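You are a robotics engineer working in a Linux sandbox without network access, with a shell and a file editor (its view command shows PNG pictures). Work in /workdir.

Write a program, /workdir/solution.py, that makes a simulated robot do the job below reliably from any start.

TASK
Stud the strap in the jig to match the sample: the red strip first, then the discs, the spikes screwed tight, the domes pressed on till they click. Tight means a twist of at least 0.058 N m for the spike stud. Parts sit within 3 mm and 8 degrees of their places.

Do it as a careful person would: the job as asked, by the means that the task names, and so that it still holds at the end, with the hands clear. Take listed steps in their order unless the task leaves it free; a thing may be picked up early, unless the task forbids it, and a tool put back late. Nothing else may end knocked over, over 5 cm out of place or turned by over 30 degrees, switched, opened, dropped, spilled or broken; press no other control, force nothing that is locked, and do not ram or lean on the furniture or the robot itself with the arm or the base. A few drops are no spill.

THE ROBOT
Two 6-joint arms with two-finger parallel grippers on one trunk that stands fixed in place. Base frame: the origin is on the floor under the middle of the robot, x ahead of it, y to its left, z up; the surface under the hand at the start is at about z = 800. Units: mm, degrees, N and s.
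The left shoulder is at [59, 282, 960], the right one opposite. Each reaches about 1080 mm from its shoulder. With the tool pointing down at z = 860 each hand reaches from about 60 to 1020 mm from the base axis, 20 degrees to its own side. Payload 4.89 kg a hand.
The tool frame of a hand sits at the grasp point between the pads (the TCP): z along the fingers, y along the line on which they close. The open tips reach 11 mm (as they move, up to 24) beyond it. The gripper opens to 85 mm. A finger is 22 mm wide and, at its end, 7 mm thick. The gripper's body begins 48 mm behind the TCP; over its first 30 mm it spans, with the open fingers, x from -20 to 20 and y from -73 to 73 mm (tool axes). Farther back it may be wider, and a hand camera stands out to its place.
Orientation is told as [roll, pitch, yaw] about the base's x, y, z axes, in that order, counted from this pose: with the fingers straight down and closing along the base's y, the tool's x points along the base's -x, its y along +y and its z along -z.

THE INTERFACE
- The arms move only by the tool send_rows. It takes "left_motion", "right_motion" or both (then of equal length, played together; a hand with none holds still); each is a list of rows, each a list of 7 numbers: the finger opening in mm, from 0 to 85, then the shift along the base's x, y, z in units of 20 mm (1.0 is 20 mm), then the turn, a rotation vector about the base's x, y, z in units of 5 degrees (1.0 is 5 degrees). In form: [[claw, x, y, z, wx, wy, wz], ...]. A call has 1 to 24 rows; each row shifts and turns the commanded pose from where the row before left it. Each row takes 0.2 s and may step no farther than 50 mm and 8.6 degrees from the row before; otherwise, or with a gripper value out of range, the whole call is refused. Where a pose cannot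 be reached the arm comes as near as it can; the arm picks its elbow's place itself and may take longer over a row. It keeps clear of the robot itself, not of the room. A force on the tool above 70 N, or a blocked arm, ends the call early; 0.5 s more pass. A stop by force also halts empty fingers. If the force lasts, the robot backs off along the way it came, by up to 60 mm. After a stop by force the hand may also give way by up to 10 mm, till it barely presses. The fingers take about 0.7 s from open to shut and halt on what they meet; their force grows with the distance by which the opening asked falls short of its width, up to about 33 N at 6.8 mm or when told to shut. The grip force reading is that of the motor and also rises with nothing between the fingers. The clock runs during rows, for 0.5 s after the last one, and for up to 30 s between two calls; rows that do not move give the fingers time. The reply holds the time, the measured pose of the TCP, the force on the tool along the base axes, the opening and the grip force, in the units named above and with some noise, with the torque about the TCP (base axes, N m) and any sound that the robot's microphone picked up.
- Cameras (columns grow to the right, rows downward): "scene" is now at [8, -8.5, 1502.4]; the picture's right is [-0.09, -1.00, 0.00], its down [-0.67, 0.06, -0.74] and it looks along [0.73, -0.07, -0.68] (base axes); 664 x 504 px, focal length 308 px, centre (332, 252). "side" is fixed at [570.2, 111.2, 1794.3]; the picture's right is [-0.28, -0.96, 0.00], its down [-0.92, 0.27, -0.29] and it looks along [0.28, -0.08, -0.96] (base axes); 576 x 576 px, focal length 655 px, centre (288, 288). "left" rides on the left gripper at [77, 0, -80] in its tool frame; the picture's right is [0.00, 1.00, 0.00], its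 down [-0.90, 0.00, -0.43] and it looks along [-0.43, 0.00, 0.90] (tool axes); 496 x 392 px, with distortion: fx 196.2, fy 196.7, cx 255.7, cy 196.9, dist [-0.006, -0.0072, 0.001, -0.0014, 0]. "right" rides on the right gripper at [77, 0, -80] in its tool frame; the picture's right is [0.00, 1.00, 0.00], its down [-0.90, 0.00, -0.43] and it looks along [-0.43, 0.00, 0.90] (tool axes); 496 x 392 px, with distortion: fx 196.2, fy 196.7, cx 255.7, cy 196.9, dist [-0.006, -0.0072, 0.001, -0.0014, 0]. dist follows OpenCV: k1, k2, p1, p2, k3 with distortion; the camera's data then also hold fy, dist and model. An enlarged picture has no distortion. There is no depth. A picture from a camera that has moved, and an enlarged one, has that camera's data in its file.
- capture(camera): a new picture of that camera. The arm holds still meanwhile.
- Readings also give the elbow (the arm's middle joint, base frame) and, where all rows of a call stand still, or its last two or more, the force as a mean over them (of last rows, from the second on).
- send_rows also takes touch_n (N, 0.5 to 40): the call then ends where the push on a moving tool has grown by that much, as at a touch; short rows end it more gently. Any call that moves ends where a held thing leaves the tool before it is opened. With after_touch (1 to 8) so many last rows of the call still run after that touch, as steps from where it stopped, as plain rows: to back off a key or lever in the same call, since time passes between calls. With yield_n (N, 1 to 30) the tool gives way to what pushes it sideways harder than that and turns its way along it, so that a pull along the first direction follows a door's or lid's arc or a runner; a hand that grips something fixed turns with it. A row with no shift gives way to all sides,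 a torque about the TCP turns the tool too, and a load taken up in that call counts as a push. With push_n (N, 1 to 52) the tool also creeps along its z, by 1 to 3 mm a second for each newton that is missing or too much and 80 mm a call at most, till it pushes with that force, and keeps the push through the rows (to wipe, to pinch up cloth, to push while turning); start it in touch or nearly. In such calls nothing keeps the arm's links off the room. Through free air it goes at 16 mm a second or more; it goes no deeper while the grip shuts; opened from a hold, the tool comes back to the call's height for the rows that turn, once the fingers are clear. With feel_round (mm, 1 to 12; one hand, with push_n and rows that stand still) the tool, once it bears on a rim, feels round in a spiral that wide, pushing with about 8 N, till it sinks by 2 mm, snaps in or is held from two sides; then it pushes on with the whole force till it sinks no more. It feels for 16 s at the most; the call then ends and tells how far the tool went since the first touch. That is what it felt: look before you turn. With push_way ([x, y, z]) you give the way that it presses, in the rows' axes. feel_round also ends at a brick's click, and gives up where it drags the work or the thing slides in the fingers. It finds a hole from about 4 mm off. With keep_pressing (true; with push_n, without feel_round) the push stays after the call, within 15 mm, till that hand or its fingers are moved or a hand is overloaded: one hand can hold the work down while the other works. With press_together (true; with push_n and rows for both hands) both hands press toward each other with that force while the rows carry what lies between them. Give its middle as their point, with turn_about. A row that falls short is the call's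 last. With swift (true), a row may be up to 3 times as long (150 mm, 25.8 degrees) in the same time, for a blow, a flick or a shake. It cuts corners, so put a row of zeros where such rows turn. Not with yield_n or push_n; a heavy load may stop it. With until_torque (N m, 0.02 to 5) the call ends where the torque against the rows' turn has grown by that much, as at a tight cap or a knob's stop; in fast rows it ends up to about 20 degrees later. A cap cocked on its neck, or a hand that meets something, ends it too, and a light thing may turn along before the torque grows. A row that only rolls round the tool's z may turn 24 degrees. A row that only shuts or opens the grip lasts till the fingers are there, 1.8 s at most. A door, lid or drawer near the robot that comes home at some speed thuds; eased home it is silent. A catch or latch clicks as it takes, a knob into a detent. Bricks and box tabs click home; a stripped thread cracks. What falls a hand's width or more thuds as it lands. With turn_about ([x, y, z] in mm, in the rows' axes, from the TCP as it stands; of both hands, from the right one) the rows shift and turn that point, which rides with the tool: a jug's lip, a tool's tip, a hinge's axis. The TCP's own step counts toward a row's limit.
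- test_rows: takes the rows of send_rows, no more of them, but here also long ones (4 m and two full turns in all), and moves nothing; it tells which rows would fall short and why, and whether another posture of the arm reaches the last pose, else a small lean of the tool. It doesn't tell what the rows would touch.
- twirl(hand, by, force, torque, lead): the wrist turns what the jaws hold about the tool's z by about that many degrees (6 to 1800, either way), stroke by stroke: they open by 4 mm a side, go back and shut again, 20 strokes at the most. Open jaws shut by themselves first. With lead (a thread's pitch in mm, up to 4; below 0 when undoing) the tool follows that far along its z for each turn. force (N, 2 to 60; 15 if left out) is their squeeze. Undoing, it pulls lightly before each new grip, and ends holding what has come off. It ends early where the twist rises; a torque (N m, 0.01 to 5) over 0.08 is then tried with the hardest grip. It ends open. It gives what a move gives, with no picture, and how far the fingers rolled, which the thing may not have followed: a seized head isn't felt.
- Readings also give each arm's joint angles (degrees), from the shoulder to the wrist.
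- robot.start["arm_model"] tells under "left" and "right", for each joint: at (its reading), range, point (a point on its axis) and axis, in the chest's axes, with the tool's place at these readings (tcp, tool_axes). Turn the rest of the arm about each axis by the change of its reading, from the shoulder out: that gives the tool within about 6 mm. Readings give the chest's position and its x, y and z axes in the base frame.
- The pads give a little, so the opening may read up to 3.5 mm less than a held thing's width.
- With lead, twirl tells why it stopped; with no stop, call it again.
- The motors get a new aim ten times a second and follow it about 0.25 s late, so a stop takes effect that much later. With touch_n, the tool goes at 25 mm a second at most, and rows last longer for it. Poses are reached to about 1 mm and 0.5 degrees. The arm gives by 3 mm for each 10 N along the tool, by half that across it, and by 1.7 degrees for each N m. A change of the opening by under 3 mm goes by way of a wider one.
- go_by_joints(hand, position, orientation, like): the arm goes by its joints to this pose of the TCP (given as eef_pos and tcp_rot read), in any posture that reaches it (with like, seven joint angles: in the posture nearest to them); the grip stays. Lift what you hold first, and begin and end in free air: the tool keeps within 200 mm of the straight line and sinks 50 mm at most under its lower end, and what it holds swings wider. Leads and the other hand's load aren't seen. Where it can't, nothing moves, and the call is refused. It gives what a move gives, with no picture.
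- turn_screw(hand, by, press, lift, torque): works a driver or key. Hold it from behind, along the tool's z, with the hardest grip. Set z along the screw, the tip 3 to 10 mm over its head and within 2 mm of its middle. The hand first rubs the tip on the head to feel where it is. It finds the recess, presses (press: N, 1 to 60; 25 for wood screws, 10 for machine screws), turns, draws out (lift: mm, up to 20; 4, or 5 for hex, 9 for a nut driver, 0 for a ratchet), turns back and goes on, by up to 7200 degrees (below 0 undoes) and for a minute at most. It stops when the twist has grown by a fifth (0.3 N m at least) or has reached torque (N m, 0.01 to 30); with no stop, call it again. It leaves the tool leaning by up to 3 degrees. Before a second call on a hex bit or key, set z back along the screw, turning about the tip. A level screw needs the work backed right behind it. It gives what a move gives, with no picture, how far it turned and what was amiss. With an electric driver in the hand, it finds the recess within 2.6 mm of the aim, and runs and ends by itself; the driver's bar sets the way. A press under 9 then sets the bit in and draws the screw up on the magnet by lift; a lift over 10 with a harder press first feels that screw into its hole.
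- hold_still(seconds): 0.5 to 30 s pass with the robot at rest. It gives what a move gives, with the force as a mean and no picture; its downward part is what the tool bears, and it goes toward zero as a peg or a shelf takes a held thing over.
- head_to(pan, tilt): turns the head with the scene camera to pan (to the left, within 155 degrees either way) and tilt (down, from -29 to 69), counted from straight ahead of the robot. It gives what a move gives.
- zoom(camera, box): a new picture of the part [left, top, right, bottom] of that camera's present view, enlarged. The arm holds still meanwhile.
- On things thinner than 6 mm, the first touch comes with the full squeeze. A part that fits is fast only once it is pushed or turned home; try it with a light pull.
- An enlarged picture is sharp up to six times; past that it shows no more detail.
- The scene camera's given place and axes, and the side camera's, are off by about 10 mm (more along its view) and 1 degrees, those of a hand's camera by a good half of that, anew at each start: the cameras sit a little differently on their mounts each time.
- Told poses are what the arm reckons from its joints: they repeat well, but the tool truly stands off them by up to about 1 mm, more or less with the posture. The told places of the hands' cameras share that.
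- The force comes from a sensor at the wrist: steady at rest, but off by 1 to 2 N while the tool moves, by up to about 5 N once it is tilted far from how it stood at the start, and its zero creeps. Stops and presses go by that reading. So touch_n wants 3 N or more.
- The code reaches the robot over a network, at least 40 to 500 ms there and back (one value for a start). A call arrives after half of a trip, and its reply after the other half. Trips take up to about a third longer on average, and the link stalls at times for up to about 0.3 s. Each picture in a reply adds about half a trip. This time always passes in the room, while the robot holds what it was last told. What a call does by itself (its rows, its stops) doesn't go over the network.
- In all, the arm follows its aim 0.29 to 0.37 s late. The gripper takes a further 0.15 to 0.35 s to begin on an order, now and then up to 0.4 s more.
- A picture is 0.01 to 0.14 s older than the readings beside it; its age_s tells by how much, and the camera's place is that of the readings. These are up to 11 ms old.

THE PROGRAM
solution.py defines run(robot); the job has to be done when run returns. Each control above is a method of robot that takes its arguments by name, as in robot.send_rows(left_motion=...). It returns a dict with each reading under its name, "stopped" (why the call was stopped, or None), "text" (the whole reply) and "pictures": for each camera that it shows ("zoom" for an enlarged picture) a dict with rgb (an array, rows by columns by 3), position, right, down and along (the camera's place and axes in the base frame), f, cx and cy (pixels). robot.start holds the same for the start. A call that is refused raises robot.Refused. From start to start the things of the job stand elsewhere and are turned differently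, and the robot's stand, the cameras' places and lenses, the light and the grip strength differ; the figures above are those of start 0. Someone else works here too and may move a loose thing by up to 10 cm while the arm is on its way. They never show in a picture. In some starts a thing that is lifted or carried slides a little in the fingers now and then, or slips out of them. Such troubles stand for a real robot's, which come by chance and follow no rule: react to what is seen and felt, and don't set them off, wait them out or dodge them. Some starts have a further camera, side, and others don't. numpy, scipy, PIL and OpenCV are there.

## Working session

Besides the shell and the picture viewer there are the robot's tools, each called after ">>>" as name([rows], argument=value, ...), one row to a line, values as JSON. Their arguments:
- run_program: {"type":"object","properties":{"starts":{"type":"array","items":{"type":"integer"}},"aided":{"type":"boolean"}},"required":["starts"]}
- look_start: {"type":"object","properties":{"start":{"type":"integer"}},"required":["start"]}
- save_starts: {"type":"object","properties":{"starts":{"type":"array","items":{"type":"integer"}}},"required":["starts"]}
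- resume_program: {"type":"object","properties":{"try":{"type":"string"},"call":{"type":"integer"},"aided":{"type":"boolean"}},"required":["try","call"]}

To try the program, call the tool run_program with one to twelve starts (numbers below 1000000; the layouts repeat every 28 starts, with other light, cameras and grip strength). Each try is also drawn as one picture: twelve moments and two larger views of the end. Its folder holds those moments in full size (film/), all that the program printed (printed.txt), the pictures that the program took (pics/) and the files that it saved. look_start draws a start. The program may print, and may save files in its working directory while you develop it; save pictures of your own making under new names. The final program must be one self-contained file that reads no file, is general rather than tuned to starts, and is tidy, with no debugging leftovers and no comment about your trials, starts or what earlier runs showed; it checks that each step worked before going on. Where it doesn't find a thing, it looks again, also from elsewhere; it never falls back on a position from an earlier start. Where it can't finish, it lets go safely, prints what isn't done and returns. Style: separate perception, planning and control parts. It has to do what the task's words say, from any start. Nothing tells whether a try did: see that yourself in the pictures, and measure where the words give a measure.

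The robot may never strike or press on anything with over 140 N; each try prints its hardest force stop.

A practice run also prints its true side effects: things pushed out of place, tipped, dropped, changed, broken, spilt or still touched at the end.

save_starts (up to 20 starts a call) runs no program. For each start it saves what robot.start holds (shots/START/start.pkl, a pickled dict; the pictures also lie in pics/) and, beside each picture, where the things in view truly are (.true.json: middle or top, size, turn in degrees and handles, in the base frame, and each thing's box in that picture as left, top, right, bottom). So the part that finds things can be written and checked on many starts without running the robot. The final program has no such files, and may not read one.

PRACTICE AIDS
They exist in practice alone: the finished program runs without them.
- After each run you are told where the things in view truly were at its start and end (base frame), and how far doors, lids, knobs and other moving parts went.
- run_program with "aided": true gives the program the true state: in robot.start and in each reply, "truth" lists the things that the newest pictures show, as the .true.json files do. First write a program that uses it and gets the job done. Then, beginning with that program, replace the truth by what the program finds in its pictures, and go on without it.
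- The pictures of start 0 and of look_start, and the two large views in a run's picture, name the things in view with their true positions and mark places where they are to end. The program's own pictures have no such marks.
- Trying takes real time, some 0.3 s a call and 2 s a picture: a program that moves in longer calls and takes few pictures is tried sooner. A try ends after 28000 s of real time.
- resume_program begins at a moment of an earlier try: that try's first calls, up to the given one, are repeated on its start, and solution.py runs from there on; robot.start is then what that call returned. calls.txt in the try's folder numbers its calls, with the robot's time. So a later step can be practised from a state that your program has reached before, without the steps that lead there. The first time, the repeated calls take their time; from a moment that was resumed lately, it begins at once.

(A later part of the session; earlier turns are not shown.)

>>> run_program(starts=[1,3,5,7,9,11,13,15,17,19,22,26], aided=true)

```text
start 1: the program ran to its end; ended at 145 s after 93 calls; force stops 0; side effects: none; picture: runs/018_start1/film.png
truly, at the start (base frame, mm): red leather strip middle [965.0, -90.0, 818.0], turned 90.0 degrees; brass concho disc middle [925.0, -290.0, 819.0], turned -90.0 degrees; teal concho disc middle [925.0, -350.0, 819.0], turned -90.0 degrees; teal concho disc middle [850.0, -290.0, 819.0], turned -90.0 degrees; brass concho disc middle [850.0, -350.0, 819.0], turned -90.0 degrees; spike stud middle [831.0, 152.0, 822.0], turned 178.0 degrees; spike stud middle [939.0, 239.0, 813.0], turned 12.0 degrees; spike stud middle [900.0, 261.0, 814.0], turned 110.0 degrees; spike stud middle [771.0, 114.0, 822.0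], turned 36.0 degrees; dome stud middle [780.0, 202.0, 816.0], turned 122.0 degrees; dome stud middle [903.0, 129.0, 816.0], turned -26.0 degrees; dome stud middle [773.0, 156.0, 816.0], turned -151.0 degrees; pocket flap pattern middle [640.0, 379.0, 804.0], turned -90.0 degrees; pocket facing pattern middle [658.0, 421.0, 802.0], turned -90.0 degrees; waist tab pattern middle [655.0, 422.0, 803.0], turned -90.0 degrees; cuff tab pattern middle [666.0, 429.0, 801.0], turned -90.0 degrees
truly, at the end (base frame, mm): red leather strip middle [965.0, -90.0, 818.0], turned 90.0 degrees; brass concho disc middle [925.0, -290.0, 819.0], turned -90.0 degrees; teal concho disc middle [925.0, -350.0, 819.0], turned -90.0 degrees; teal concho disc middle [850.0, -290.0, 819.0], turned -90.0 degrees; brass concho disc middle [850.0, -350.0, 819.0], turned -90.0 degrees; spike stud middle [831.0, 152.0, 822.0], turned 178.0 degrees; spike stud middle [939.0, 239.0, 813.0], turned 12.0 degrees; spike stud middle [900.0, 261.0, 814.0], turned 110.0 degrees; spike stud middle [771.0, 114.0, 822.0], turned 36.0 degrees; dome stud middle [780.0, 202.0, 816.0], turned 122.0 degrees; dome stud middle [903.0, 129.0, 816.0], turned -26.0 degrees; dome stud middle [773.0, 156.0, 816.0], turned -151.0 degrees; capped marker middle [470.0, -530.0, 810.0], turned -28.0 degrees; large cream card middle [477.0, -535.0, 800.0], turned -90.0 degrees; small cream card middle [467.0, -528.0, 801.0], turned -90.0 degrees; amber ballpoint pen middle [594.0, 522.0, 804.0], turned -7.0 degrees
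136 gave up: enough
136 not done: strip, disc, spike, dome, disc, spike, dome, spike, dome, disc, spike
144 end 45 pictures

start 3: the program ran to its end; ended at 148 s after 113 calls; force stops 0; side effects: none; picture: runs/018_start3/film.png
truly, at the start (base frame, mm): red leather strip middle [535.0, 90.0, 818.0], turned -90.0 degrees; brass concho disc middle [575.0, 290.0, 819.0], turned 90.0 degrees; teal concho disc middle [575.0, 350.0, 819.0], turned 90.0 degrees; teal concho disc middle [650.0, 290.0, 819.0], turned 90.0 degrees; brass concho disc middle [650.0, 350.0, 819.0], turned 90.0 degrees; spike stud middle [686.0, -128.0, 822.0], turned -163.0 degrees; spike stud middle [692.0, -180.0, 822.0], turned -44.0 degrees; spike stud middle [589.0, -90.0, 822.0], turned 110.0 degrees; spike stud middle [630.0, -210.0, 822.0], turned 135.0 degrees; dome stud middle [592.0, -245.0, 808.0], turned -20.0 degrees; dome stud middle [745.0, -204.0, 807.0], turned -91.0 degrees; dome stud middle [600.0, -176.0, 816.0], turned 160.0 degrees; waist strap middle [615.0, 90.0, 817.0], turned -90.0 degrees; studding board middle [615.0, 90.0, 810.0], turned -90.0 degrees; sample card middle [695.0, 90.0, 828.0], turned -90.0 degrees; iron pattern weight middle [540.0, 450.0, 824.0], turned 90.0 degrees
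truly, at the end (base frame, mm): red leather strip middle [535.0, 90.0, 818.0], turned -90.0 degrees; brass concho disc middle [575.0, 290.0, 819.0], turned 90.0 degrees; teal concho disc middle [575.0, 350.0, 819.0], turned 90.0 degrees; teal concho disc middle [650.0, 290.0, 819.0], turned 90.0 degrees; brass concho disc middle [650.0, 350.0, 819.0], turned 90.0 degrees; spike stud middle [686.0, -128.0, 822.0], turned -163.0 degrees; spike stud middle [692.0, -180.0, 822.0], turned -44.0 degrees; spike stud middle [589.0, -90.0, 822.0], turned 110.0 degrees; spike stud middle [630.0, -210.0, 822.0], turned 135.0 degrees; dome stud middle [592.0, -245.0, 808.0], turned -20.0 degrees; dome stud middle [745.0, -204.0, 807.0], turned -91.0 degrees; dome stud middle [600.0, -176.0, 816.0], turned 160.0 degrees; pen pot middle [550.0, 590.0, 849.0], turned 90.0 degrees; iron pattern weight middle [540.0, 450.0, 824.0], turned 90.0 degrees; iron pattern weight middle [615.0, 495.0, 824.0], turned 90.0 degrees; blank pattern card middle [525.0, -417.0, 801.0], turned 100.0 degrees
96 setback: the strap was not felt where it was seen
140 gave up: enough
140 not done: strip, disc, spike, dome, disc, spike, dome, disc, spike, dome, disc, spike
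148 end 52 pictures

start 5: the program ran to its end; ended at 157 s after 131 calls; force stops 0; side effects: none; picture: runs/018_start5/film.png
truly, at the start (base frame, mm): red leather strip middle [535.0, 90.0, 818.0], turned -90.0 degrees; brass concho disc middle [575.0, 290.0, 819.0], turned 90.0 degrees; teal concho disc middle [575.0, 350.0, 819.0], turned 90.0 degrees; teal concho disc middle [650.0, 290.0, 819.0], turned 90.0 degrees; brass concho disc middle [650.0, 350.0, 819.0], turned 90.0 degrees; spike stud middle [764.0, -136.0, 805.0], turned 89.0 degrees; spike stud middle [558.0, -239.0, 813.0], turned -10.0 degrees; spike stud middle [506.0, -140.0, 822.0], turned -177.0 degrees; spike stud middle [636.0, -108.0, 822.0], turned -119.0 degrees; dome stud middle [562.0, -284.0, 808.0], turned -120.0 degrees; dome stud middle [523.0, -206.0, 816.0], turned -170.0 degrees; dome stud middle [648.0, -228.0, 807.0], turned -157.0 degrees; blank pattern card middle [525.0, -434.0, 801.0], turned 88.0 degrees; waist strap middle [615.0, 90.0, 817.0], turned -90.0 degrees; sample card middle [695.0, 90.0, 828.0], turned -90.0 degrees; studding board middle [615.0, 90.0, 810.0], turned -90.0 degrees
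truly, at the end (base frame, mm): red leather strip middle [535.0, 90.0, 818.0], turned -90.0 degrees; brass concho disc middle [575.0, 290.0, 819.0], turned 90.0 degrees; teal concho disc middle [575.0, 350.0, 819.0], turned 90.0 degrees; teal concho disc middle [650.0, 290.0, 819.0], turned 90.0 degrees; brass concho disc middle [650.0, 350.0, 819.0], turned 90.0 degrees; spike stud middle [764.0, -136.0, 805.0], turned 89.0 degrees; spike stud middle [558.0, -239.0, 813.0], turned -10.0 degrees; spike stud middle [506.0, -140.0, 822.0], turned -177.0 degrees; spike stud middle [636.0, -108.0, 822.0], turned -119.0 degrees; dome stud middle [562.0, -284.0, 808.0], turned -120.0 degrees; dome stud middle [523.0, -206.0, 816.0], turned -170.0 degrees; dome stud middle [648.0, -228.0, 807.0], turned -157.0 degrees; pen pot middle [550.0, 590.0, 849.0], turned 90.0 degrees; iron pattern weight middle [540.0, 450.0, 824.0], turned 90.0 degrees; iron pattern weight middle [615.0, 495.0, 824.0], turned 90.0 degrees; blank pattern card middle [525.0, -434.0, 801.0], turned 88.0 degrees
36 setback: the strap was not felt where it was seen
59 setback: the strap was not felt where it was seen
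150 gave up: enough
150 not done: strip, disc, spike, dome, disc, spike, dome, disc, spike, dome, disc, spike
157 end 59 pictures

start 7: the program ran to its end; ended at 112 s after 93 calls; force stops 0; side effects: none; picture: runs/018_start7/film.png
truly, at the start (base frame, mm): red leather strip middle [915.0, -40.0, 818.0], turned 90.0 degrees; brass concho disc middle [875.0, -240.0, 819.0], turned -90.0 degrees; teal concho disc middle [875.0, -300.0, 819.0], turned -90.0 degrees; teal concho disc middle [800.0, -240.0, 819.0], turned -90.0 degrees; brass concho disc middle [800.0, -300.0, 819.0], turned -90.0 degrees; spike stud middle [845.0, 301.0, 805.0], turned -122.0 degrees; spike stud middle [686.0, 222.0, 805.0], turned -102.0 degrees; spike stud middle [911.0, 135.0, 822.0], turned 159.0 degrees; spike stud middle [721.0, 140.0, 822.0], turned 134.0 degrees; dome stud middle [901.0, 167.0, 816.0], turned 29.0 degrees; dome stud middle [653.0, 277.0, 807.0], turned 84.0 degrees; dome stud middle [935.0, 281.0, 807.0], turned 118.0 degrees; tape measure middle [576.0, 297.0, 808.0], its own corners [[522.0, 555.0, 812.0], [644.0, -66.0, 816.0], [644.0, -65.0, 800.0], [522.0, 544.0, 800.0]], 50% lying open; pencil middle [550.0, -280.0, 804.0], turned -22.0 degrees; red tie string middle [358.0, -246.0, 801.0]; pocket flap pattern middle [591.0, 429.0, 804.0], turned -90.0 degrees
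truly, at the end (base frame, mm): red leather strip middle [915.0, -40.0, 818.0], turned 90.0 degrees; brass concho disc middle [875.0, -240.0, 819.0], turned -90.0 degrees; teal concho disc middle [875.0, -300.0, 819.0], turned -90.0 degrees; teal concho disc middle [800.0, -240.0, 819.0], turned -90.0 degrees; brass concho disc middle [800.0, -300.0, 819.0], turned -90.0 degrees; spike stud middle [845.0, 301.0, 805.0], turned -122.0 degrees; spike stud middle [686.0, 222.0, 805.0], turned -102.0 degrees; spike stud middle [911.0, 135.0, 822.0], turned 159.0 degrees; spike stud middle [721.0, 140.0, 822.0], turned 134.0 degrees; dome stud middle [901.0, 167.0, 816.0], turned 29.0 degrees; dome stud middle [653.0, 277.0, 807.0], turned 84.0 degrees; dome stud middle [935.0, 281.0, 807.0], turned 118.0 degrees; amber ballpoint pen middle [544.0, 572.0, 804.0], turned -7.0 degrees; foil wrapped pen middle [541.0, 562.0, 805.0], turned -8.0 degrees; capped marker middle [420.0, -480.0, 810.0], turned -28.0 degrees; curved wooden ruler middle [620.0, 720.0, 804.0], turned -90.0 degrees
106 gave up: enough
106 not done: strip, disc, spike, dome, disc, spike, dome, disc, spike, dome, disc, spike
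112 end 45 pictures

start 9: the program ran to its end; ended at 114 s after 93 calls; force stops 0; side effects: none; picture: runs/018_start9/film.png
truly, at the start (base frame, mm): red leather strip middle [915.0, -40.0, 818.0], turned 90.0 degrees; brass concho disc middle [875.0, -240.0, 819.0], turned -90.0 degrees; teal concho disc middle [875.0, -300.0, 819.0], turned -90.0 degrees; teal concho disc middle [800.0, -240.0, 819.0], turned -90.0 degrees; brass concho disc middle [800.0, -300.0, 819.0], turned -90.0 degrees; spike stud middle [942.0, 197.0, 822.0], turned -50.0 degrees; spike stud middle [920.0, 165.0, 822.0], turned -25.0 degrees; spike stud middle [924.0, 277.0, 813.0], turned 23.0 degrees; spike stud middle [888.0, 294.0, 806.0], turned 173.0 degrees; dome stud middle [848.0, 290.0, 807.0], turned 162.0 degrees; dome stud middle [719.0, 212.0, 816.0], turned -125.0 degrees; dome stud middle [768.0, 248.0, 816.0], turned 110.0 degrees; pencil middle [550.0, -280.0, 804.0], turned -22.0 degrees; tape measure middle [576.0, 297.0, 808.0], its own corners [[522.0, 555.0, 812.0], [644.0, -66.0, 816.0], [644.0, -65.0, 800.0], [522.0, 544.0, 800.0]], 50% lying open; sample card middle [755.0, -40.0, 828.0], turned 90.0 degrees; eraser middle [600.0, -400.0, 806.0], turned -40.0 degrees
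truly, at the end (base frame, mm): red leather strip middle [915.0, -40.0, 818.0], turned 90.0 degrees; brass concho disc middle [875.0, -240.0, 819.0], turned -90.0 degrees; teal concho disc middle [875.0, -300.0, 819.0], turned -90.0 degrees; teal concho disc middle [800.0, -240.0, 819.0], turned -90.0 degrees; brass concho disc middle [800.0, -300.0, 819.0], turned -90.0 degrees; spike stud middle [942.0, 197.0, 822.0], turned -50.0 degrees; spike stud middle [920.0, 165.0, 822.0], turned -25.0 degrees; spike stud middle [924.0, 277.0, 813.0], turned 23.0 degrees; spike stud middle [888.0, 294.0, 806.0], turned 173.0 degrees; dome stud middle [848.0, 290.0, 807.0], turned 162.0 degrees; dome stud middle [719.0, 212.0, 816.0], turned -125.0 degrees; dome stud middle [768.0, 248.0, 816.0], turned 110.0 degrees; amber ballpoint pen middle [544.0, 572.0, 804.0], turned -7.0 degrees; foil wrapped pen middle [541.0, 562.0, 805.0], turned -8.0 degrees; capped marker middle [420.0, -480.0, 810.0], turned -28.0 degrees; curved wooden ruler middle [620.0, 720.0, 804.0], turned -90.0 degrees
107 gave up: enough
107 not done: strip, disc, spike, dome, disc, spike, dome, disc, spike, dome, disc, spike
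114 end 45 pictures

start 11: the program ran to its end; ended at 112 s after 94 calls; force stops 0; side effects: none; picture: runs/018_start11/film.png
truly, at the start (base frame, mm): red leather strip middle [965.0, 60.0, 818.0], turned 90.0 degrees; brass concho disc middle [925.0, -140.0, 819.0], turned -90.0 degrees; teal concho disc middle [925.0, -200.0, 819.0], turned -90.0 degrees; teal concho disc middle [850.0, -140.0, 819.0], turned -90.0 degrees; brass concho disc middle [850.0, -200.0, 819.0], turned -90.0 degrees; spike stud middle [906.0, 233.0, 822.0], turned -109.0 degrees; spike stud middle [798.0, 395.0, 805.0], turned -175.0 degrees; spike stud middle [864.0, 316.0, 822.0], turned -134.0 degrees; spike stud middle [908.0, 386.0, 806.0], turned -8.0 degrees; dome stud middle [923.0, 307.0, 816.0], turned 105.0 degrees; dome stud middle [812.0, 441.0, 808.0], turned -151.0 degrees; dome stud middle [975.0, 208.0, 816.0], turned -118.0 degrees; tape measure middle [626.0, 397.0, 808.0], its own corners [[571.0, 655.0, 812.0], [694.0, 34.0, 816.0], [694.0, 35.0, 800.0], [572.0, 644.0, 800.0]], 50% lying open; jacket picture sheet middle [496.0, 497.0, 800.0], its own corners [[352.0, 551.0, 800.0], [425.0, 359.0, 800.0], [640.0, 443.0, 800.0], [567.0, 634.0, 800.0]], 100% lying open; pocket flap pattern middle [640.0, 529.0, 804.0], turned -90.0 degrees; pencil middle [600.0, -180.0, 804.0], turned -22.0 degrees
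truly, at the end (base frame, mm): red leather strip middle [965.0, 60.0, 818.0], turned 90.0 degrees; brass concho disc middle [925.0, -140.0, 819.0], turned -90.0 degrees; teal concho disc middle [925.0, -200.0, 819.0], turned -90.0 degrees; teal concho disc middle [850.0, -140.0, 819.0], turned -90.0 degrees; brass concho disc middle [850.0, -200.0, 819.0], turned -90.0 degrees; spike stud middle [906.0, 233.0, 822.0], turned -109.0 degrees; spike stud middle [798.0, 395.0, 805.0], turned -175.0 degrees; spike stud middle [864.0, 316.0, 822.0], turned -134.0 degrees; spike stud middle [908.0, 386.0, 806.0], turned -8.0 degrees; dome stud middle [923.0, 307.0, 816.0], turned 104.0 degrees; dome stud middle [812.0, 441.0, 808.0], turned -151.0 degrees; dome stud middle [975.0, 208.0, 816.0], turned -118.0 degrees; card trimming middle [418.0, 596.0, 800.0], its own corners [[337.0, 680.0, 800.0], [420.0, 583.0, 801.0], [507.0, 521.0, 801.0], [492.0, 539.0, 801.0]], 100% lying open; foil wrapped pen middle [591.0, 662.0, 805.0], turned -8.0 degrees; amber ballpoint pen middle [594.0, 672.0, 804.0], turned -7.0 degrees; jacket picture sheet middle [496.0, 497.0, 800.0], its own corners [[352.0, 551.0, 800.0], [425.0, 359.0, 800.0], [640.0, 443.0, 800.0], [567.0, 634.0, 800.0]], 100% lying open
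106 gave up: enough
106 not done: strip, disc, spike, dome, disc, spike, dome, disc, spike, dome, disc, spike
112 end 45 pictures

start 13: the program ran to its end; ended at 110 s after 94 calls; force stops 0; side effects: none; picture: runs/018_start13/film.png
truly, at the start (base frame, mm): red leather strip middle [535.0, 90.0, 818.0], turned -90.0 degrees; brass concho disc middle [575.0, 290.0, 819.0], turned 90.0 degrees; teal concho disc middle [575.0, 350.0, 819.0], turned 90.0 degrees; teal concho disc middle [650.0, 290.0, 819.0], turned 90.0 degrees; brass concho disc middle [650.0, 350.0, 819.0], turned 90.0 degrees; spike stud middle [613.0, -73.0, 822.0], turned 133.0 degrees; spike stud middle [555.0, -214.0, 822.0], turned 160.0 degrees; spike stud middle [575.0, -108.0, 822.0], turned -72.0 degrees; spike stud middle [664.0, -136.0, 822.0], turned -170.0 degrees; dome stud middle [550.0, -267.0, 808.0], turned -43.0 degrees; dome stud middle [697.0, -96.0, 816.0], turned -119.0 degrees; dome stud middle [732.0, -150.0, 816.0], turned 158.0 degrees; blank pattern card middle [533.0, -413.0, 801.0], turned 91.0 degrees; iron pattern weight middle [540.0, 450.0, 824.0], turned 90.0 degrees; waist strap middle [615.0, 90.0, 817.0], turned -90.0 degrees; studding board middle [615.0, 90.0, 810.0], turned -90.0 degrees
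truly, at the end (base frame, mm): red leather strip middle [535.0, 90.0, 818.0], turned -90.0 degrees; brass concho disc middle [575.0, 290.0, 819.0], turned 90.0 degrees; teal concho disc middle [575.0, 350.0, 819.0], turned 90.0 degrees; teal concho disc middle [650.0, 290.0, 819.0], turned 90.0 degrees; brass concho disc middle [650.0, 350.0, 819.0], turned 90.0 degrees; spike stud middle [613.0, -73.0, 822.0], turned 134.0 degrees; spike stud middle [555.0, -214.0, 822.0], turned 159.0 degrees; spike stud middle [575.0, -108.0, 822.0], turned -72.0 degrees; spike stud middle [664.0, -136.0, 822.0], turned -170.0 degrees; dome stud middle [550.0, -267.0, 808.0], turned -43.0 degrees; dome stud middle [697.0, -96.0, 816.0], turned -119.0 degrees; dome stud middle [732.0, -150.0, 816.0], turned 158.0 degrees; pen pot middle [550.0, 590.0, 849.0], turned 90.0 degrees; iron pattern weight middle [540.0, 450.0, 824.0], turned 90.0 degrees; iron pattern weight middle [615.0, 495.0, 824.0], turned 90.0 degrees; blank pattern card middle [533.0, -413.0, 801.0], turned 91.0 degrees
103 gave up: enough
103 not done: strip, disc, spike, dome, disc, spike, dome, disc, spike, dome, disc, spike
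110 end 45 pictures

start 15: the program ran to its end; ended at 108 s after 94 calls; force stops 0; side effects: none; picture: runs/018_start15/film.png
truly, at the start (base frame, mm): red leather strip middle [915.0, -40.0, 818.0], turned 90.0 degrees; brass concho disc middle [875.0, -240.0, 819.0], turned -90.0 degrees; teal concho disc middle [875.0, -300.0, 819.0], turned -90.0 degrees; teal concho disc middle [800.0, -240.0, 819.0], turned -90.0 degrees; brass concho disc middle [800.0, -300.0, 819.0], turned -90.0 degrees; spike stud middle [844.0, 320.0, 814.0], turned -67.0 degrees; spike stud middle [910.0, 123.0, 822.0], turned 30.0 degrees; spike stud middle [851.0, 272.0, 813.0], turned 139.0 degrees; spike stud middle [777.0, 176.0, 822.0], turned 109.0 degrees; dome stud middle [917.0, 153.0, 816.0], turned -172.0 degrees; dome stud middle [787.0, 230.0, 816.0], turned 97.0 degrees; dome stud middle [679.0, 218.0, 807.0], turned 107.0 degrees; tape measure middle [576.0, 297.0, 808.0], its own corners [[522.0, 555.0, 812.0], [644.0, -66.0, 816.0], [644.0, -65.0, 800.0], [522.0, 544.0, 800.0]], 50% lying open; pencil middle [550.0, -280.0, 804.0], turned -22.0 degrees; white armhole pattern middle [365.0, 97.0, 800.0], turned -90.0 degrees; jacket picture sheet middle [446.0, 397.0, 800.0], its own corners [[302.0, 451.0, 800.0], [375.0, 259.0, 800.0], [590.0, 342.0, 800.0], [517.0, 534.0, 800.0]], 100% lying open
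truly, at the end (base frame, mm): red leather strip middle [915.0, -40.0, 818.0], turned 90.0 degrees; brass concho disc middle [875.0, -240.0, 819.0], turned -90.0 degrees; teal concho disc middle [875.0, -300.0, 819.0], turned -90.0 degrees; teal concho disc middle [800.0, -240.0, 819.0], turned -90.0 degrees; brass concho disc middle [800.0, -300.0, 819.0], turned -90.0 degrees; spike stud middle [844.0, 320.0, 814.0], turned -67.0 degrees; spike stud middle [910.0, 123.0, 822.0], turned 30.0 degrees; spike stud middle [851.0, 272.0, 813.0], turned 139.0 degrees; spike stud middle [777.0, 176.0, 822.0], turned 109.0 degrees; dome stud middle [917.0, 153.0, 816.0], turned -172.0 degrees; dome stud middle [787.0, 230.0, 816.0], turned 97.0 degrees; dome stud middle [679.0, 218.0, 807.0], turned 107.0 degrees; amber ballpoint pen middle [544.0, 572.0, 804.0], turned -7.0 degrees; foil wrapped pen middle [541.0, 562.0, 805.0], turned -8.0 degrees; capped marker middle [420.0, -480.0, 810.0], turned -28.0 degrees; curved wooden ruler middle [620.0, 720.0, 804.0], turned -90.0 degrees
101 gave up: enough
101 not done: strip, disc, spike, dome, disc, spike, dome, disc, spike, dome, disc, spike
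108 end 45 pictures

start 17: the program ran to its end; ended at 113 s after 92 calls; force stops 0; side effects: none; picture: runs/018_start17/film.png
truly, at the start (base frame, mm): red leather strip middle [485.0, 40.0, 818.0], turned -90.0 degrees; brass concho disc middle [525.0, 240.0, 819.0], turned 90.0 degrees; teal concho disc middle [525.0, 300.0, 819.0], turned 90.0 degrees; teal concho disc middle [600.0, 240.0, 819.0], turned 90.0 degrees; brass concho disc middle [600.0, 300.0, 819.0], turned 90.0 degrees; spike stud middle [543.0, -254.0, 822.0], turned -73.0 degrees; spike stud middle [510.0, -288.0, 806.0], turned -174.0 degrees; spike stud middle [641.0, -210.0, 822.0], turned -152.0 degrees; spike stud middle [589.0, -274.0, 813.0], turned 33.0 degrees; dome stud middle [717.0, -206.0, 807.0], turned -92.0 degrees; dome stud middle [452.0, -264.0, 816.0], turned 154.0 degrees; dome stud middle [505.0, -174.0, 816.0], turned 72.0 degrees; rubber stamp middle [680.0, 410.0, 839.0], turned 115.0 degrees; iron pattern weight middle [565.0, 445.0, 824.0], turned 90.0 degrees; iron pattern weight middle [490.0, 400.0, 824.0], turned 90.0 degrees; eraser middle [800.0, 400.0, 806.0], turned 140.0 degrees
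truly, at the end (base frame, mm): red leather strip middle [485.0, 40.0, 818.0], turned -90.0 degrees; brass concho disc middle [525.0, 240.0, 819.0], turned 90.0 degrees; teal concho disc middle [525.0, 300.0, 819.0], turned 90.0 degrees; teal concho disc middle [600.0, 240.0, 819.0], turned 90.0 degrees; brass concho disc middle [600.0, 300.0, 819.0], turned 90.0 degrees; spike stud middle [543.0, -254.0, 822.0], turned -73.0 degrees; spike stud middle [510.0, -288.0, 806.0], turned -174.0 degrees; spike stud middle [641.0, -210.0, 822.0], turned -152.0 degrees; spike stud middle [589.0, -274.0, 813.0], turned 33.0 degrees; dome stud middle [717.0, -206.0, 807.0], turned -92.0 degrees; dome stud middle [452.0, -264.0, 816.0], turned 154.0 degrees; dome stud middle [505.0, -174.0, 816.0], turned 72.0 degrees; pen pot middle [500.0, 540.0, 849.0], turned 90.0 degrees; blank pattern card middle [562.0, -465.0, 801.0], turned 90.0 degrees; iron pattern weight middle [565.0, 445.0, 824.0], turned 90.0 degrees; iron pattern weight middle [490.0, 400.0, 824.0], turned 90.0 degrees
107 gave up: enough
107 not done: strip, disc, spike, dome, disc, spike, dome, disc, spike, dome, disc, spike
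113 end 45 pictures

start 19: the program ran to its end; ended at 145 s after 95 calls; force stops 0; side effects: none; picture: runs/018_start19/film.png
truly, at the start (base frame, mm): red leather strip middle [915.0, 60.0, 818.0], turned 90.0 degrees; brass concho disc middle [875.0, -140.0, 819.0], turned -90.0 degrees; teal concho disc middle [875.0, -200.0, 819.0], turned -90.0 degrees; teal concho disc middle [800.0, -140.0, 819.0], turned -90.0 degrees; brass concho disc middle [800.0, -200.0, 819.0], turned -90.0 degrees; spike stud middle [882.0, 228.0, 822.0], turned -2.0 degrees; spike stud middle [674.0, 339.0, 813.0], turned 84.0 degrees; spike stud middle [880.0, 146.0, 822.0], turned 173.0 degrees; spike stud middle [848.0, 261.0, 822.0], turned -68.0 degrees; dome stud middle [901.0, 348.0, 816.0], turned -89.0 degrees; dome stud middle [888.0, 392.0, 807.0], turned 103.0 degrees; dome stud middle [936.0, 337.0, 816.0], turned -107.0 degrees; tape measure middle [576.0, 397.0, 808.0], its own corners [[521.0, 655.0, 812.0], [644.0, 34.0, 816.0], [644.0, 35.0, 800.0], [522.0, 644.0, 800.0]], 50% lying open; pocket flap pattern middle [590.0, 529.0, 804.0], turned -90.0 degrees; pocket facing pattern middle [608.0, 571.0, 802.0], turned -90.0 degrees; waist tab pattern middle [605.0, 572.0, 803.0], turned -90.0 degrees
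truly, at the end (base frame, mm): red leather strip middle [915.0, 60.0, 818.0], turned 90.0 degrees; brass concho disc middle [875.0, -140.0, 819.0], turned -90.0 degrees; teal concho disc middle [875.0, -200.0, 819.0], turned -90.0 degrees; teal concho disc middle [800.0, -140.0, 819.0], turned -90.0 degrees; brass concho disc middle [800.0, -200.0, 819.0], turned -90.0 degrees; spike stud middle [882.0, 228.0, 822.0], turned -2.0 degrees; spike stud middle [674.0, 339.0, 813.0], turned 84.0 degrees; spike stud middle [880.0, 146.0, 822.0], turned 173.0 degrees; spike stud middle [848.0, 261.0, 822.0], turned -68.0 degrees; dome stud middle [901.0, 348.0, 816.0], turned -89.0 degrees; dome stud middle [888.0, 392.0, 807.0], turned 103.0 degrees; dome stud middle [936.0, 337.0, 816.0], turned -107.0 degrees; foil wrapped pen middle [541.0, 662.0, 805.0], turned -8.0 degrees; amber ballpoint pen middle [544.0, 672.0, 804.0], turned -7.0 degrees; card trimming middle [368.0, 596.0, 800.0], its own corners [[287.0, 680.0, 800.0], [370.0, 583.0, 801.0], [457.0, 521.0, 801.0], [442.0, 539.0, 801.0]], 100% lying open; waist tab pattern middle [605.0, 572.0, 803.0], turned -90.0 degrees
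139 gave up: enough
139 not done: strip, disc, spike, dome, disc, spike, dome, disc, spike, dome, disc, spike
145 end 45 pictures

start 22: the program ran to its end; ended at 107 s after 93 calls; force stops 0; side effects: none; picture: runs/018_start22/film.png
truly, at the start (base frame, mm): red leather strip middle [915.0, 10.0, 818.0], turned 90.0 degrees; brass concho disc middle [875.0, -190.0, 819.0], turned -90.0 degrees; teal concho disc middle [875.0, -250.0, 819.0], turned -90.0 degrees; teal concho disc middle [800.0, -190.0, 819.0], turned -90.0 degrees; brass concho disc middle [800.0, -250.0, 819.0], turned -90.0 degrees; spike stud middle [831.0, 224.0, 822.0], turned -166.0 degrees; spike stud middle [791.0, 182.0, 822.0], turned -115.0 degrees; spike stud middle [882.0, 214.0, 822.0], turned 145.0 degrees; spike stud middle [808.0, 403.0, 814.0], turned -101.0 degrees; dome stud middle [890.0, 165.0, 816.0], turned 168.0 degrees; dome stud middle [758.0, 343.0, 807.0], turned 18.0 degrees; dome stud middle [728.0, 304.0, 816.0], turned 68.0 degrees; tape measure middle [576.0, 347.0, 808.0], its own corners [[522.0, 605.0, 812.0], [644.0, -16.0, 816.0], [644.0, -15.0, 800.0], [522.0, 594.0, 800.0]], 50% lying open; pocket flap pattern middle [591.0, 479.0, 804.0], turned -90.0 degrees; pencil middle [550.0, -230.0, 804.0], turned -22.0 degrees; pocket facing pattern middle [608.0, 521.0, 802.0], turned -90.0 degrees
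truly, at the end (base frame, mm): red leather strip middle [915.0, 10.0, 818.0], turned 90.0 degrees; brass concho disc middle [875.0, -190.0, 819.0], turned -90.0 degrees; teal concho disc middle [875.0, -250.0, 819.0], turned -90.0 degrees; teal concho disc middle [800.0, -190.0, 819.0], turned -90.0 degrees; brass concho disc middle [800.0, -250.0, 819.0], turned -90.0 degrees; spike stud middle [831.0, 224.0, 822.0], turned -166.0 degrees; spike stud middle [791.0, 182.0, 822.0], turned -115.0 degrees; spike stud middle [882.0, 214.0, 822.0], turned 145.0 degrees; spike stud middle [808.0, 403.0, 814.0], turned -101.0 degrees; dome stud middle [890.0, 165.0, 816.0], turned 168.0 degrees; dome stud middle [758.0, 343.0, 807.0], turned 18.0 degrees; dome stud middle [728.0, 304.0, 816.0], turned 68.0 degrees; foil wrapped pen middle [541.0, 612.0, 805.0], turned -8.0 degrees; amber ballpoint pen middle [544.0, 622.0, 804.0], turned -7.0 degrees; card trimming middle [368.0, 546.0, 800.0], its own corners [[287.0, 630.0, 800.0], [370.0, 533.0, 801.0], [457.0, 471.0, 801.0], [442.0, 489.0, 801.0]], 100% lying open; waist tab pattern middle [605.0, 522.0, 803.0], turned -90.0 degrees
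101 gave up: enough
101 not done: strip, disc, spike, dome, disc, spike, dome, disc, spike, dome, disc, spike
107 end 45 pictures

start 26: the program ran to its end; ended at 130 s after 94 calls; force stops 0; side effects: none; picture: runs/018_start26/film.png
truly, at the start (base frame, mm): red leather strip middle [915.0, -90.0, 818.0], turned 90.0 degrees; brass concho disc middle [875.0, -290.0, 819.0], turned -90.0 degrees; teal concho disc middle [875.0, -350.0, 819.0], turned -90.0 degrees; teal concho disc middle [800.0, -290.0, 819.0], turned -90.0 degrees; brass concho disc middle [800.0, -350.0, 819.0], turned -90.0 degrees; spike stud middle [878.0, 207.0, 822.0], turned 58.0 degrees; spike stud middle [847.0, 128.0, 822.0], turned 14.0 degrees; spike stud middle [821.0, 265.0, 814.0], turned -122.0 degrees; spike stud middle [928.0, 176.0, 822.0], turned 54.0 degrees; dome stud middle [829.0, 237.0, 807.0], turned -113.0 degrees; dome stud middle [796.0, 209.0, 816.0], turned -135.0 degrees; dome stud middle [895.0, 111.0, 816.0], turned 150.0 degrees; tape measure middle [576.0, 247.0, 808.0], its own corners [[522.0, 505.0, 812.0], [644.0, -116.0, 816.0], [644.0, -115.0, 800.0], [522.0, 494.0, 800.0]], 50% lying open; pocket flap pattern middle [590.0, 379.0, 804.0], turned -90.0 degrees; pocket facing pattern middle [608.0, 421.0, 802.0], turned -90.0 degrees; waist tab pattern middle [605.0, 422.0, 803.0], turned -90.0 degrees
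truly, at the end (base frame, mm): red leather strip middle [915.0, -90.0, 818.0], turned 90.0 degrees; brass concho disc middle [875.0, -290.0, 819.0], turned -90.0 degrees; teal concho disc middle [875.0, -350.0, 819.0], turned -90.0 degrees; teal concho disc middle [800.0, -290.0, 819.0], turned -90.0 degrees; brass concho disc middle [800.0, -350.0, 819.0], turned -90.0 degrees; spike stud middle [878.0, 207.0, 822.0], turned 58.0 degrees; spike stud middle [847.0, 128.0, 822.0], turned 14.0 degrees; spike stud middle [821.0, 265.0, 814.0], turned -122.0 degrees; spike stud middle [928.0, 176.0, 822.0], turned 54.0 degrees; dome stud middle [829.0, 237.0, 807.0], turned -113.0 degrees; dome stud middle [796.0, 209.0, 816.0], turned -135.0 degrees; dome stud middle [895.0, 111.0, 816.0], turned 150.0 degrees; capped marker middle [420.0, -530.0, 810.0], turned -28.0 degrees; amber ballpoint pen middle [544.0, 522.0, 804.0], turned -7.0 degrees; large cream card middle [427.0, -535.0, 800.0], turned -90.0 degrees; foil wrapped pen middle [541.0, 512.0, 805.0], turned -8.0 degrees
122 gave up: enough
122 not done: strip, disc, spike, dome, disc, spike, dome, disc, spike, dome, disc, spike
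130 end 45 pictures
```

```bash
cd /workdir; for s in 1 3 5 7 9 11 13 15 17 19 22 26; do echo "== $s"; grep -E "seen|mount|cal |locate_|!" runs/018_start$s/log.txt | sed 's/^\[[^]]*\]//; s/  */ /g; s/true.*//; s/ board.*herr/ h/; s/locate_//' | tr '\n' ';' | cut -c1-900; echo; done
```

```text
== 1
 seen [884.84 -90.17 812.56] -89.98 felt 812.45; mount 23 miss 0.10 0.22 [884.84 -90.17 812.45] -89.99 ; cal right [-2.91 5.2 0.93] [ 0.8 -0.45 -0.53] h 0.00; row 0.37 [-0.08 -0.03 0.03]; post 0.45 [-0.12 -0.11 0.41]; post 0.45 [-0.07 0.22 0.1 ]; seen [885.01 -90.59 812.78] -90.10 felt 812.59; mount 24 miss 0.07 0.14 [885.04 -90.61 812.59] -90.09 ; cal left [-5.58 0.76 -2.16] [ 0.08 -0.38 -0.5 ] h 0.15; row 0.39 [ 0.45 -0.46 -0.03]; post 0.47 [-0.07 0.05 0.08]; post 0.52 [ 0.34 -0.42 -0.18];

== 3
 seen [613.83 89.16 813.51] 89.94 felt 812.57; mount 21 miss 0.13 0.29 [613.84 89.19 812.57] 89.94 ; cal left [4.11 3.34 3.67] [-0.28 0.09 0.08] h 0.00; row 0.31 [-0.09 -0.02 -0.11]; post 0.46 [ 0.2 -0.05 -0.55]; post 0.33 [ 0.27 0.04 -0.44]; >>> setback: the strap was not felt where it was seen; seen [614.98 90.34 812.93] 90.01 felt 812.85; mount 23 miss 0.08 0.17 [614.98 90.34 812.85] 90.01 ; cal right [3.36 9.77 6.39] [-0.07 0.38 -0.09] h 0.28; row 0.36 [ 0.72 1.08 -0.02]; post 0.44 [ 0. -0.01 0.15]; post 0.34 [0.27 0.03 0.33];

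== 5
 >>> setback: the strap was not felt where it was seen; >>> setback: the strap was not felt where it was seen; seen [615.66 90.19 815.3 ] 90.06 felt 812.45; mount 25 miss 0.10 0.23 [615.66 90.2 812.45] 90.06 ; cal left [ 1.87 -4.32 9.31] [-0.31 0.05 0.16] h 0.00; row 0.40 [0.04 0.04 0.04]; post 0.41 [-0.03 -0.07 0.02]; post 0.49 [-0.06 0.12 0.45]; seen [615.09 89.89 811.62] 89.99 felt 812.95; mount 22 miss 0.11 0.22 [615.09 89.88 812.95] 89.98 ; cal right [-0.35 -2.25 -3.09] [ 0.01 -0.28 -0.09] h 0.50; row 0.39 [-0.55 -0.41 0.25]; post 0.48 [-0.04 -0.15 0.66]; post 0.45 [0.09 0.1 0.32];

== 7
 seen [835.11 -40.99 816.4 ] -90.06 felt 813.03; mount 22 miss 0.13 0.31 [835.13 -41. 813.03] -90.08 ; cal right [-0.02 3.91 11.48] [ 0.07 -0.27 0.55] h 0.00; row 0.38 [ 0.02 0.03 -0.11]; post 0.37 [-0.16 -0.06 0.35]; post 0.45 [ 0.02 -0.03 0.15]; seen [834.9 -41.02 811.95] -89.95 felt 812.67; mount 25 miss 0.16 0.43 [834.88 -41.01 812.67] -89.98 ; cal left [ 3.19 -1.36 -8.94] [ 0.49 0.71 -0.36] h -0.36; row 0.40 [-0.27 0.13 0.14]; post 0.47 [ 0.11 -0. 0.53]; post 0.44 [-0.15 -0.17 0.16];

== 9
 seen [834.78 -39.88 813.59] -89.99 felt 813.25; mount 22 miss 0.10 0.23 [834.78 -39.88 813.25] -89.99 ; cal right [0.75 1.47 8.83] [ 1.16 -0.24 -0.25] h 0.00; row 0.38 [ 0.07 -0.15 -0.04]; post 0.43 [ 0.07 0.04 -0.34]; post 0.49 [-0.09 0.1 -0.2 ]; seen [834.56 -41.1 809.05] -90.01 felt 811.83; mount 22 miss 0.14 0.27 [834.51 -41.08 811.83] -90.08 ; cal left [2. 2.67 8.94] [-0.31 -0.41 0.09] h -1.42; row 0.41 [-0.31 -1.22 -0.03]; post 0.48 [-0.19 0.14 -0. ]; post 0.47 [ 0.57 -0.31 -0.46];

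== 11
 seen [885.03 60.14 813.57] -90.08 felt 812.48; mount 24 miss 0.11 0.21 [885.16 60.21 812.49] -90.16 ; cal right [-0.41 3.27 -3.83] [-0.35 -0.06 0.17] h 0.00; row 0.35 [-0.07 0.05 -0.04]; post 0.43 [-0.35 -0.03 0.22]; post 0.50 [ 0.44 -0.03 0.2 ]; seen [884.59 59.44 808.57] -89.93 felt 812.67; mount 22 miss 0.11 0.21 [884.51 59.46 812.66] -90.04 ; cal left [5.72 0.26 7.39] [ 0.2 0.05 -0.43] h 0.18; row 0.38 [-0.6 -0.74 0.01]; post 0.43 [ 0.1 -0.12 0.26]; post 0.50 [-0.29 -0.01 0.39];

== 13
 seen [614.61 90.89 811.12] 90.00 felt 812.47; mount 25 miss 0.08 0.24 [614.61 90.88 812.47] 90.00 ; cal left [-0.9 1.71 -1.55] [ 0.32 -0.45 -0.72] h 0.00; row 0.42 [-0.07 -0.13 -0. ]; post 0.50 [0.21 0.32 0.44]; post 0.43 [-0.48 -0.11 0.08]; seen [615.01 90.03 813.22] 89.90 felt 812.45; mount 22 miss 0.13 0.24 [615.01 90.03 812.45] 89.90 ; cal right [-0.71 2.14 12.24] [0.31 0.54 0.58] h -0.02; row 0.37 [ 0.93 -0.44 -0.17]; post 0.42 [-0.1 -0.01 -0.01]; post 0.38 [ 0.04 -0.18 0.35];

== 15
 seen [835.02 -39.45 807.31] -90.02 felt 812.75; mount 24 miss 0.17 0.29 [835.03 -39.44 812.75] -90.02 ; cal right [-1.13 4.86 -6. ] [ 0.55 -0.12 0.1 ] h 0.00; row 0.36 [ 0.06 -0.06 0.05]; post 0.43 [ 0.06 -0.07 -0.05]; post 0.45 [-0.16 -0.09 0.29]; seen [834.36 -39.38 813.04] -89.97 felt 811.75; mount 23 miss 0.17 0.28 [834.38 -39.39 811.75] -89.95 ; cal left [-0.33 1.2 3. ] [-0.15 0.01 0.22] h -1.00; row 0.38 [-0.6 0.26 -0.18]; post 0.49 [ 0.22 -0.16 -0.27]; post 0.45 [ 0.12 0.09 -0.41];

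== 17
 seen [564.49 39.38 812.22] 89.96 felt 812.95; mount 22 miss 0.08 0.20 [564.49 39.38 812.95] 89.96 ; cal left [-0.03 4.33 0.02] [ 0.47 0.73 -0.06] h 0.00; row 0.41 [-0.17 -0.01 -0.08]; post 0.44 [0.31 0.17 0.43]; post 0.50 [-0.3 -0.11 -0.06]; seen [565.1 39.44 814.38] 89.93 felt 812.47; mount 23 miss 0.08 0.16 [565.1 39.45 812.47] 89.93 ; cal right [-0.1 2.58 7.68] [ 0.43 -0.4 -0.13] h -0.48; row 0.40 [0.74 0.09 0.05]; post 0.48 [ 0.06 -0. -0.24]; post 0.47 [ 0.24 0.07 -0.06];

== 19
 seen [834.97 59.42 814.66] -90.02 felt 813.25; mount 24 miss 0.09 0.21 [835.04 59.48 813.25] -90.10 ; cal right [ 0.3 -4.87 -10.07] [ 0.34 -0.12 -0.02] h 0.00; row 0.43 [ 0.03 -0.05 -0.02]; post 0.51 [0.19 0.25 0.01]; post 0.45 [-0.12 -0.27 0.14]; seen [835.06 58.56 810.84] -90.08 felt 811.93; mount 25 miss 0.08 0.21 [835.06 58.56 811.93] -90.07 ; cal left [-0.27 2.2 -4.07] [-0.09 -0.01 -0.48] h -1.32; row 0.40 [-0.09 -0.76 0.11]; post 0.43 [-0.21 -0.11 0.84]; post 0.46 [0.12 0.08 0.41];

== 22
 seen [835.6 9.66 812.88] -90.08 felt 813.63; mount 22 miss 0.15 0.54 [835.58 9.63 813.63] -90.06 ; cal right [ 0.04 -2.86 -2.2 ] [0.04 0.29 0.34] h 0.00; row 0.42 [ 0.09 0.09 -0.29]; post 0.48 [-0.04 0.1 0.02]; post 0.47 [ 0.09 -0.23 -0.1 ]; seen [834.76 10.24 812.31] -90.08 felt 812.85; mount 24 miss 0.12 0.25 [834.76 10.24 812.85] -90.07 ; cal left [-0.01 0.87 -0.83] [-0.3 -0.56 -0.63] h -0.78; row 0.37 [-0.89 0.67 -0.27]; post 0.50 [-0.11 0.21 -0.02]; post 0.46 [ 0.41 -0.2 -0.28];

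== 26
 seen [835.15 -88.46 815.21] -89.92 felt 812.97; mount 24 miss 0.14 0.28 [835.15 -88.47 812.97] -89.92 ; cal right [-0.02 -2.41 -0.84] [-0.62 -0.35 -0.13] h 0.00; row 0.41 [-0.02 0.04 -0.11]; post 0.36 [ 0.07 -0.04 -0.04]; post 0.48 [-0.37 -0.19 0.18]; seen [834.17 -90.22 814.81] -89.97 felt 812.83; mount 23 miss 0.15 0.34 [834.27 -90.31 812.84] -89.80 ; cal left [ 4.36 -1.48 2.72] [0.08 0.31 0.32] h -0.14; row 0.38 [-0.59 -1.53 -0.08]; post 0.51 [0.35 0.03 0.03]; post 0.49 [-0.11 -0.23 -0.38];
```

```bash
cd /workdir && sed -n 14,75p runs/018_start5/calls.txt | awk '{printf "%s:%s:%s ", $1,$2,substr($4,1,1)}'; echo; head -8 runs/018_start5/log.txt; sed -n 58,95p runs/018_start3/calls.txt | awk '{printf "%s:%s:%s ", $1,$2,substr($4,1,1)}'; echo; grep -n setback runs/018_start3/log.txt; ls runs/018_start5
```

```text
14:20.8:z 15:22.4:s 16:22.5:z 17:24.0:s 18:24.1:z 19:28.3:s 20:30.6:s 21:34.0:s 22:35.8:s 23:37.7:s 24:37.8:z 25:40.2:s 26:40.2:z 27:41.6:s 28:41.7:z 29:43.1:s 30:43.2:z 31:44.8:s 32:44.9:z 33:46.2:s 34:46.3:z 35:47.7:s 36:47.8:z 37:51.0:s 38:53.3:s 39:57.0:s 40:58.7:s 41:61.1:s 42:61.2:z 43:63.5:s 44:63.6:z 45:65.0:s 46:65.1:z 47:66.5:s 48:66.5:z 49:68.2:s 50:68.2:z 51:69.6:s 52:69.7:z 53:71.1:s 54:71.2:z 55:75.0:s 56:77.4:s 57:78.5:s 58:81.4:s 59:83.1:s 60:84.9:s 61:85.0:z 62:85.1:z 63:85.2:z 64:87.0:s 65:87.1:z 66:87.2:z 67:87.3:z 68:89.5:s 69:89.6:z 70:89.7:z 71:91.1:s 72:91.2:z 73:91.3:z 74:92.7:s 75:92.8:z 
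[  36|  50|c22] >>> setback: the strap was not felt where it was seen
[  59|  86|c40] >>> setback: the strap was not felt where it was seen
[  83| 125|c59]   seen [615.66  90.19 815.3 ] 90.06 felt 812.45
[  83| 125|c59]   mount 25 miss 0.10 0.23 [615.66  90.2  812.45] 90.06 true [615.0, 90.0, 817.0]
[  83| 125|c59] cal left [ 1.87 -4.32  9.31] [-0.31  0.05  0.16] board [615.66  90.2  808.45] herr 0.00
[  87| 137|c67]    read_sample 0.35 [ 0.07 -0.02  0.33]
[  87| 137|c67] sample [615.66  90.2  808.45] ['brass', 'spike 0.37', 'dome 0.46', 'teal', 'spike 0.35', 'dome 0.42', 'teal', 'spike 0.37', 'dome 0.42', 'brass', 'spike 0.43']
[  93| 150|c76]    locate_row 0.40 [0.04 0.04 0.04]
58:75.5:s 59:75.7:z 60:77.4:s 61:77.5:z 62:79.3:s 63:79.4:z 64:81.1:s 65:81.3:z 66:83.0:s 67:83.2:z 68:88.0:s 69:90.4:s 70:94.0:s 71:95.9:s 72:98.3:s 73:98.5:z 74:100.8:s 75:101.0:z 76:102.5:s 77:102.6:z 78:104.2:s 79:104.4:z 80:106.1:s 81:106.2:z 82:107.7:s 83:107.9:z 84:109.4:s 85:109.5:z 86:114.4:s 87:116.8:s 88:118.0:s 89:120.6:s 90:122.5:s 91:124.2:s 92:124.3:z 93:124.6:z 94:126.1:s 95:126.2:z 
12:[  96| 147|c71] >>> setback: the strap was not felt where it was seen
calls.txt
film
film.png
log.txt
pics
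printed.txt
rec.pkl
solution.py
```

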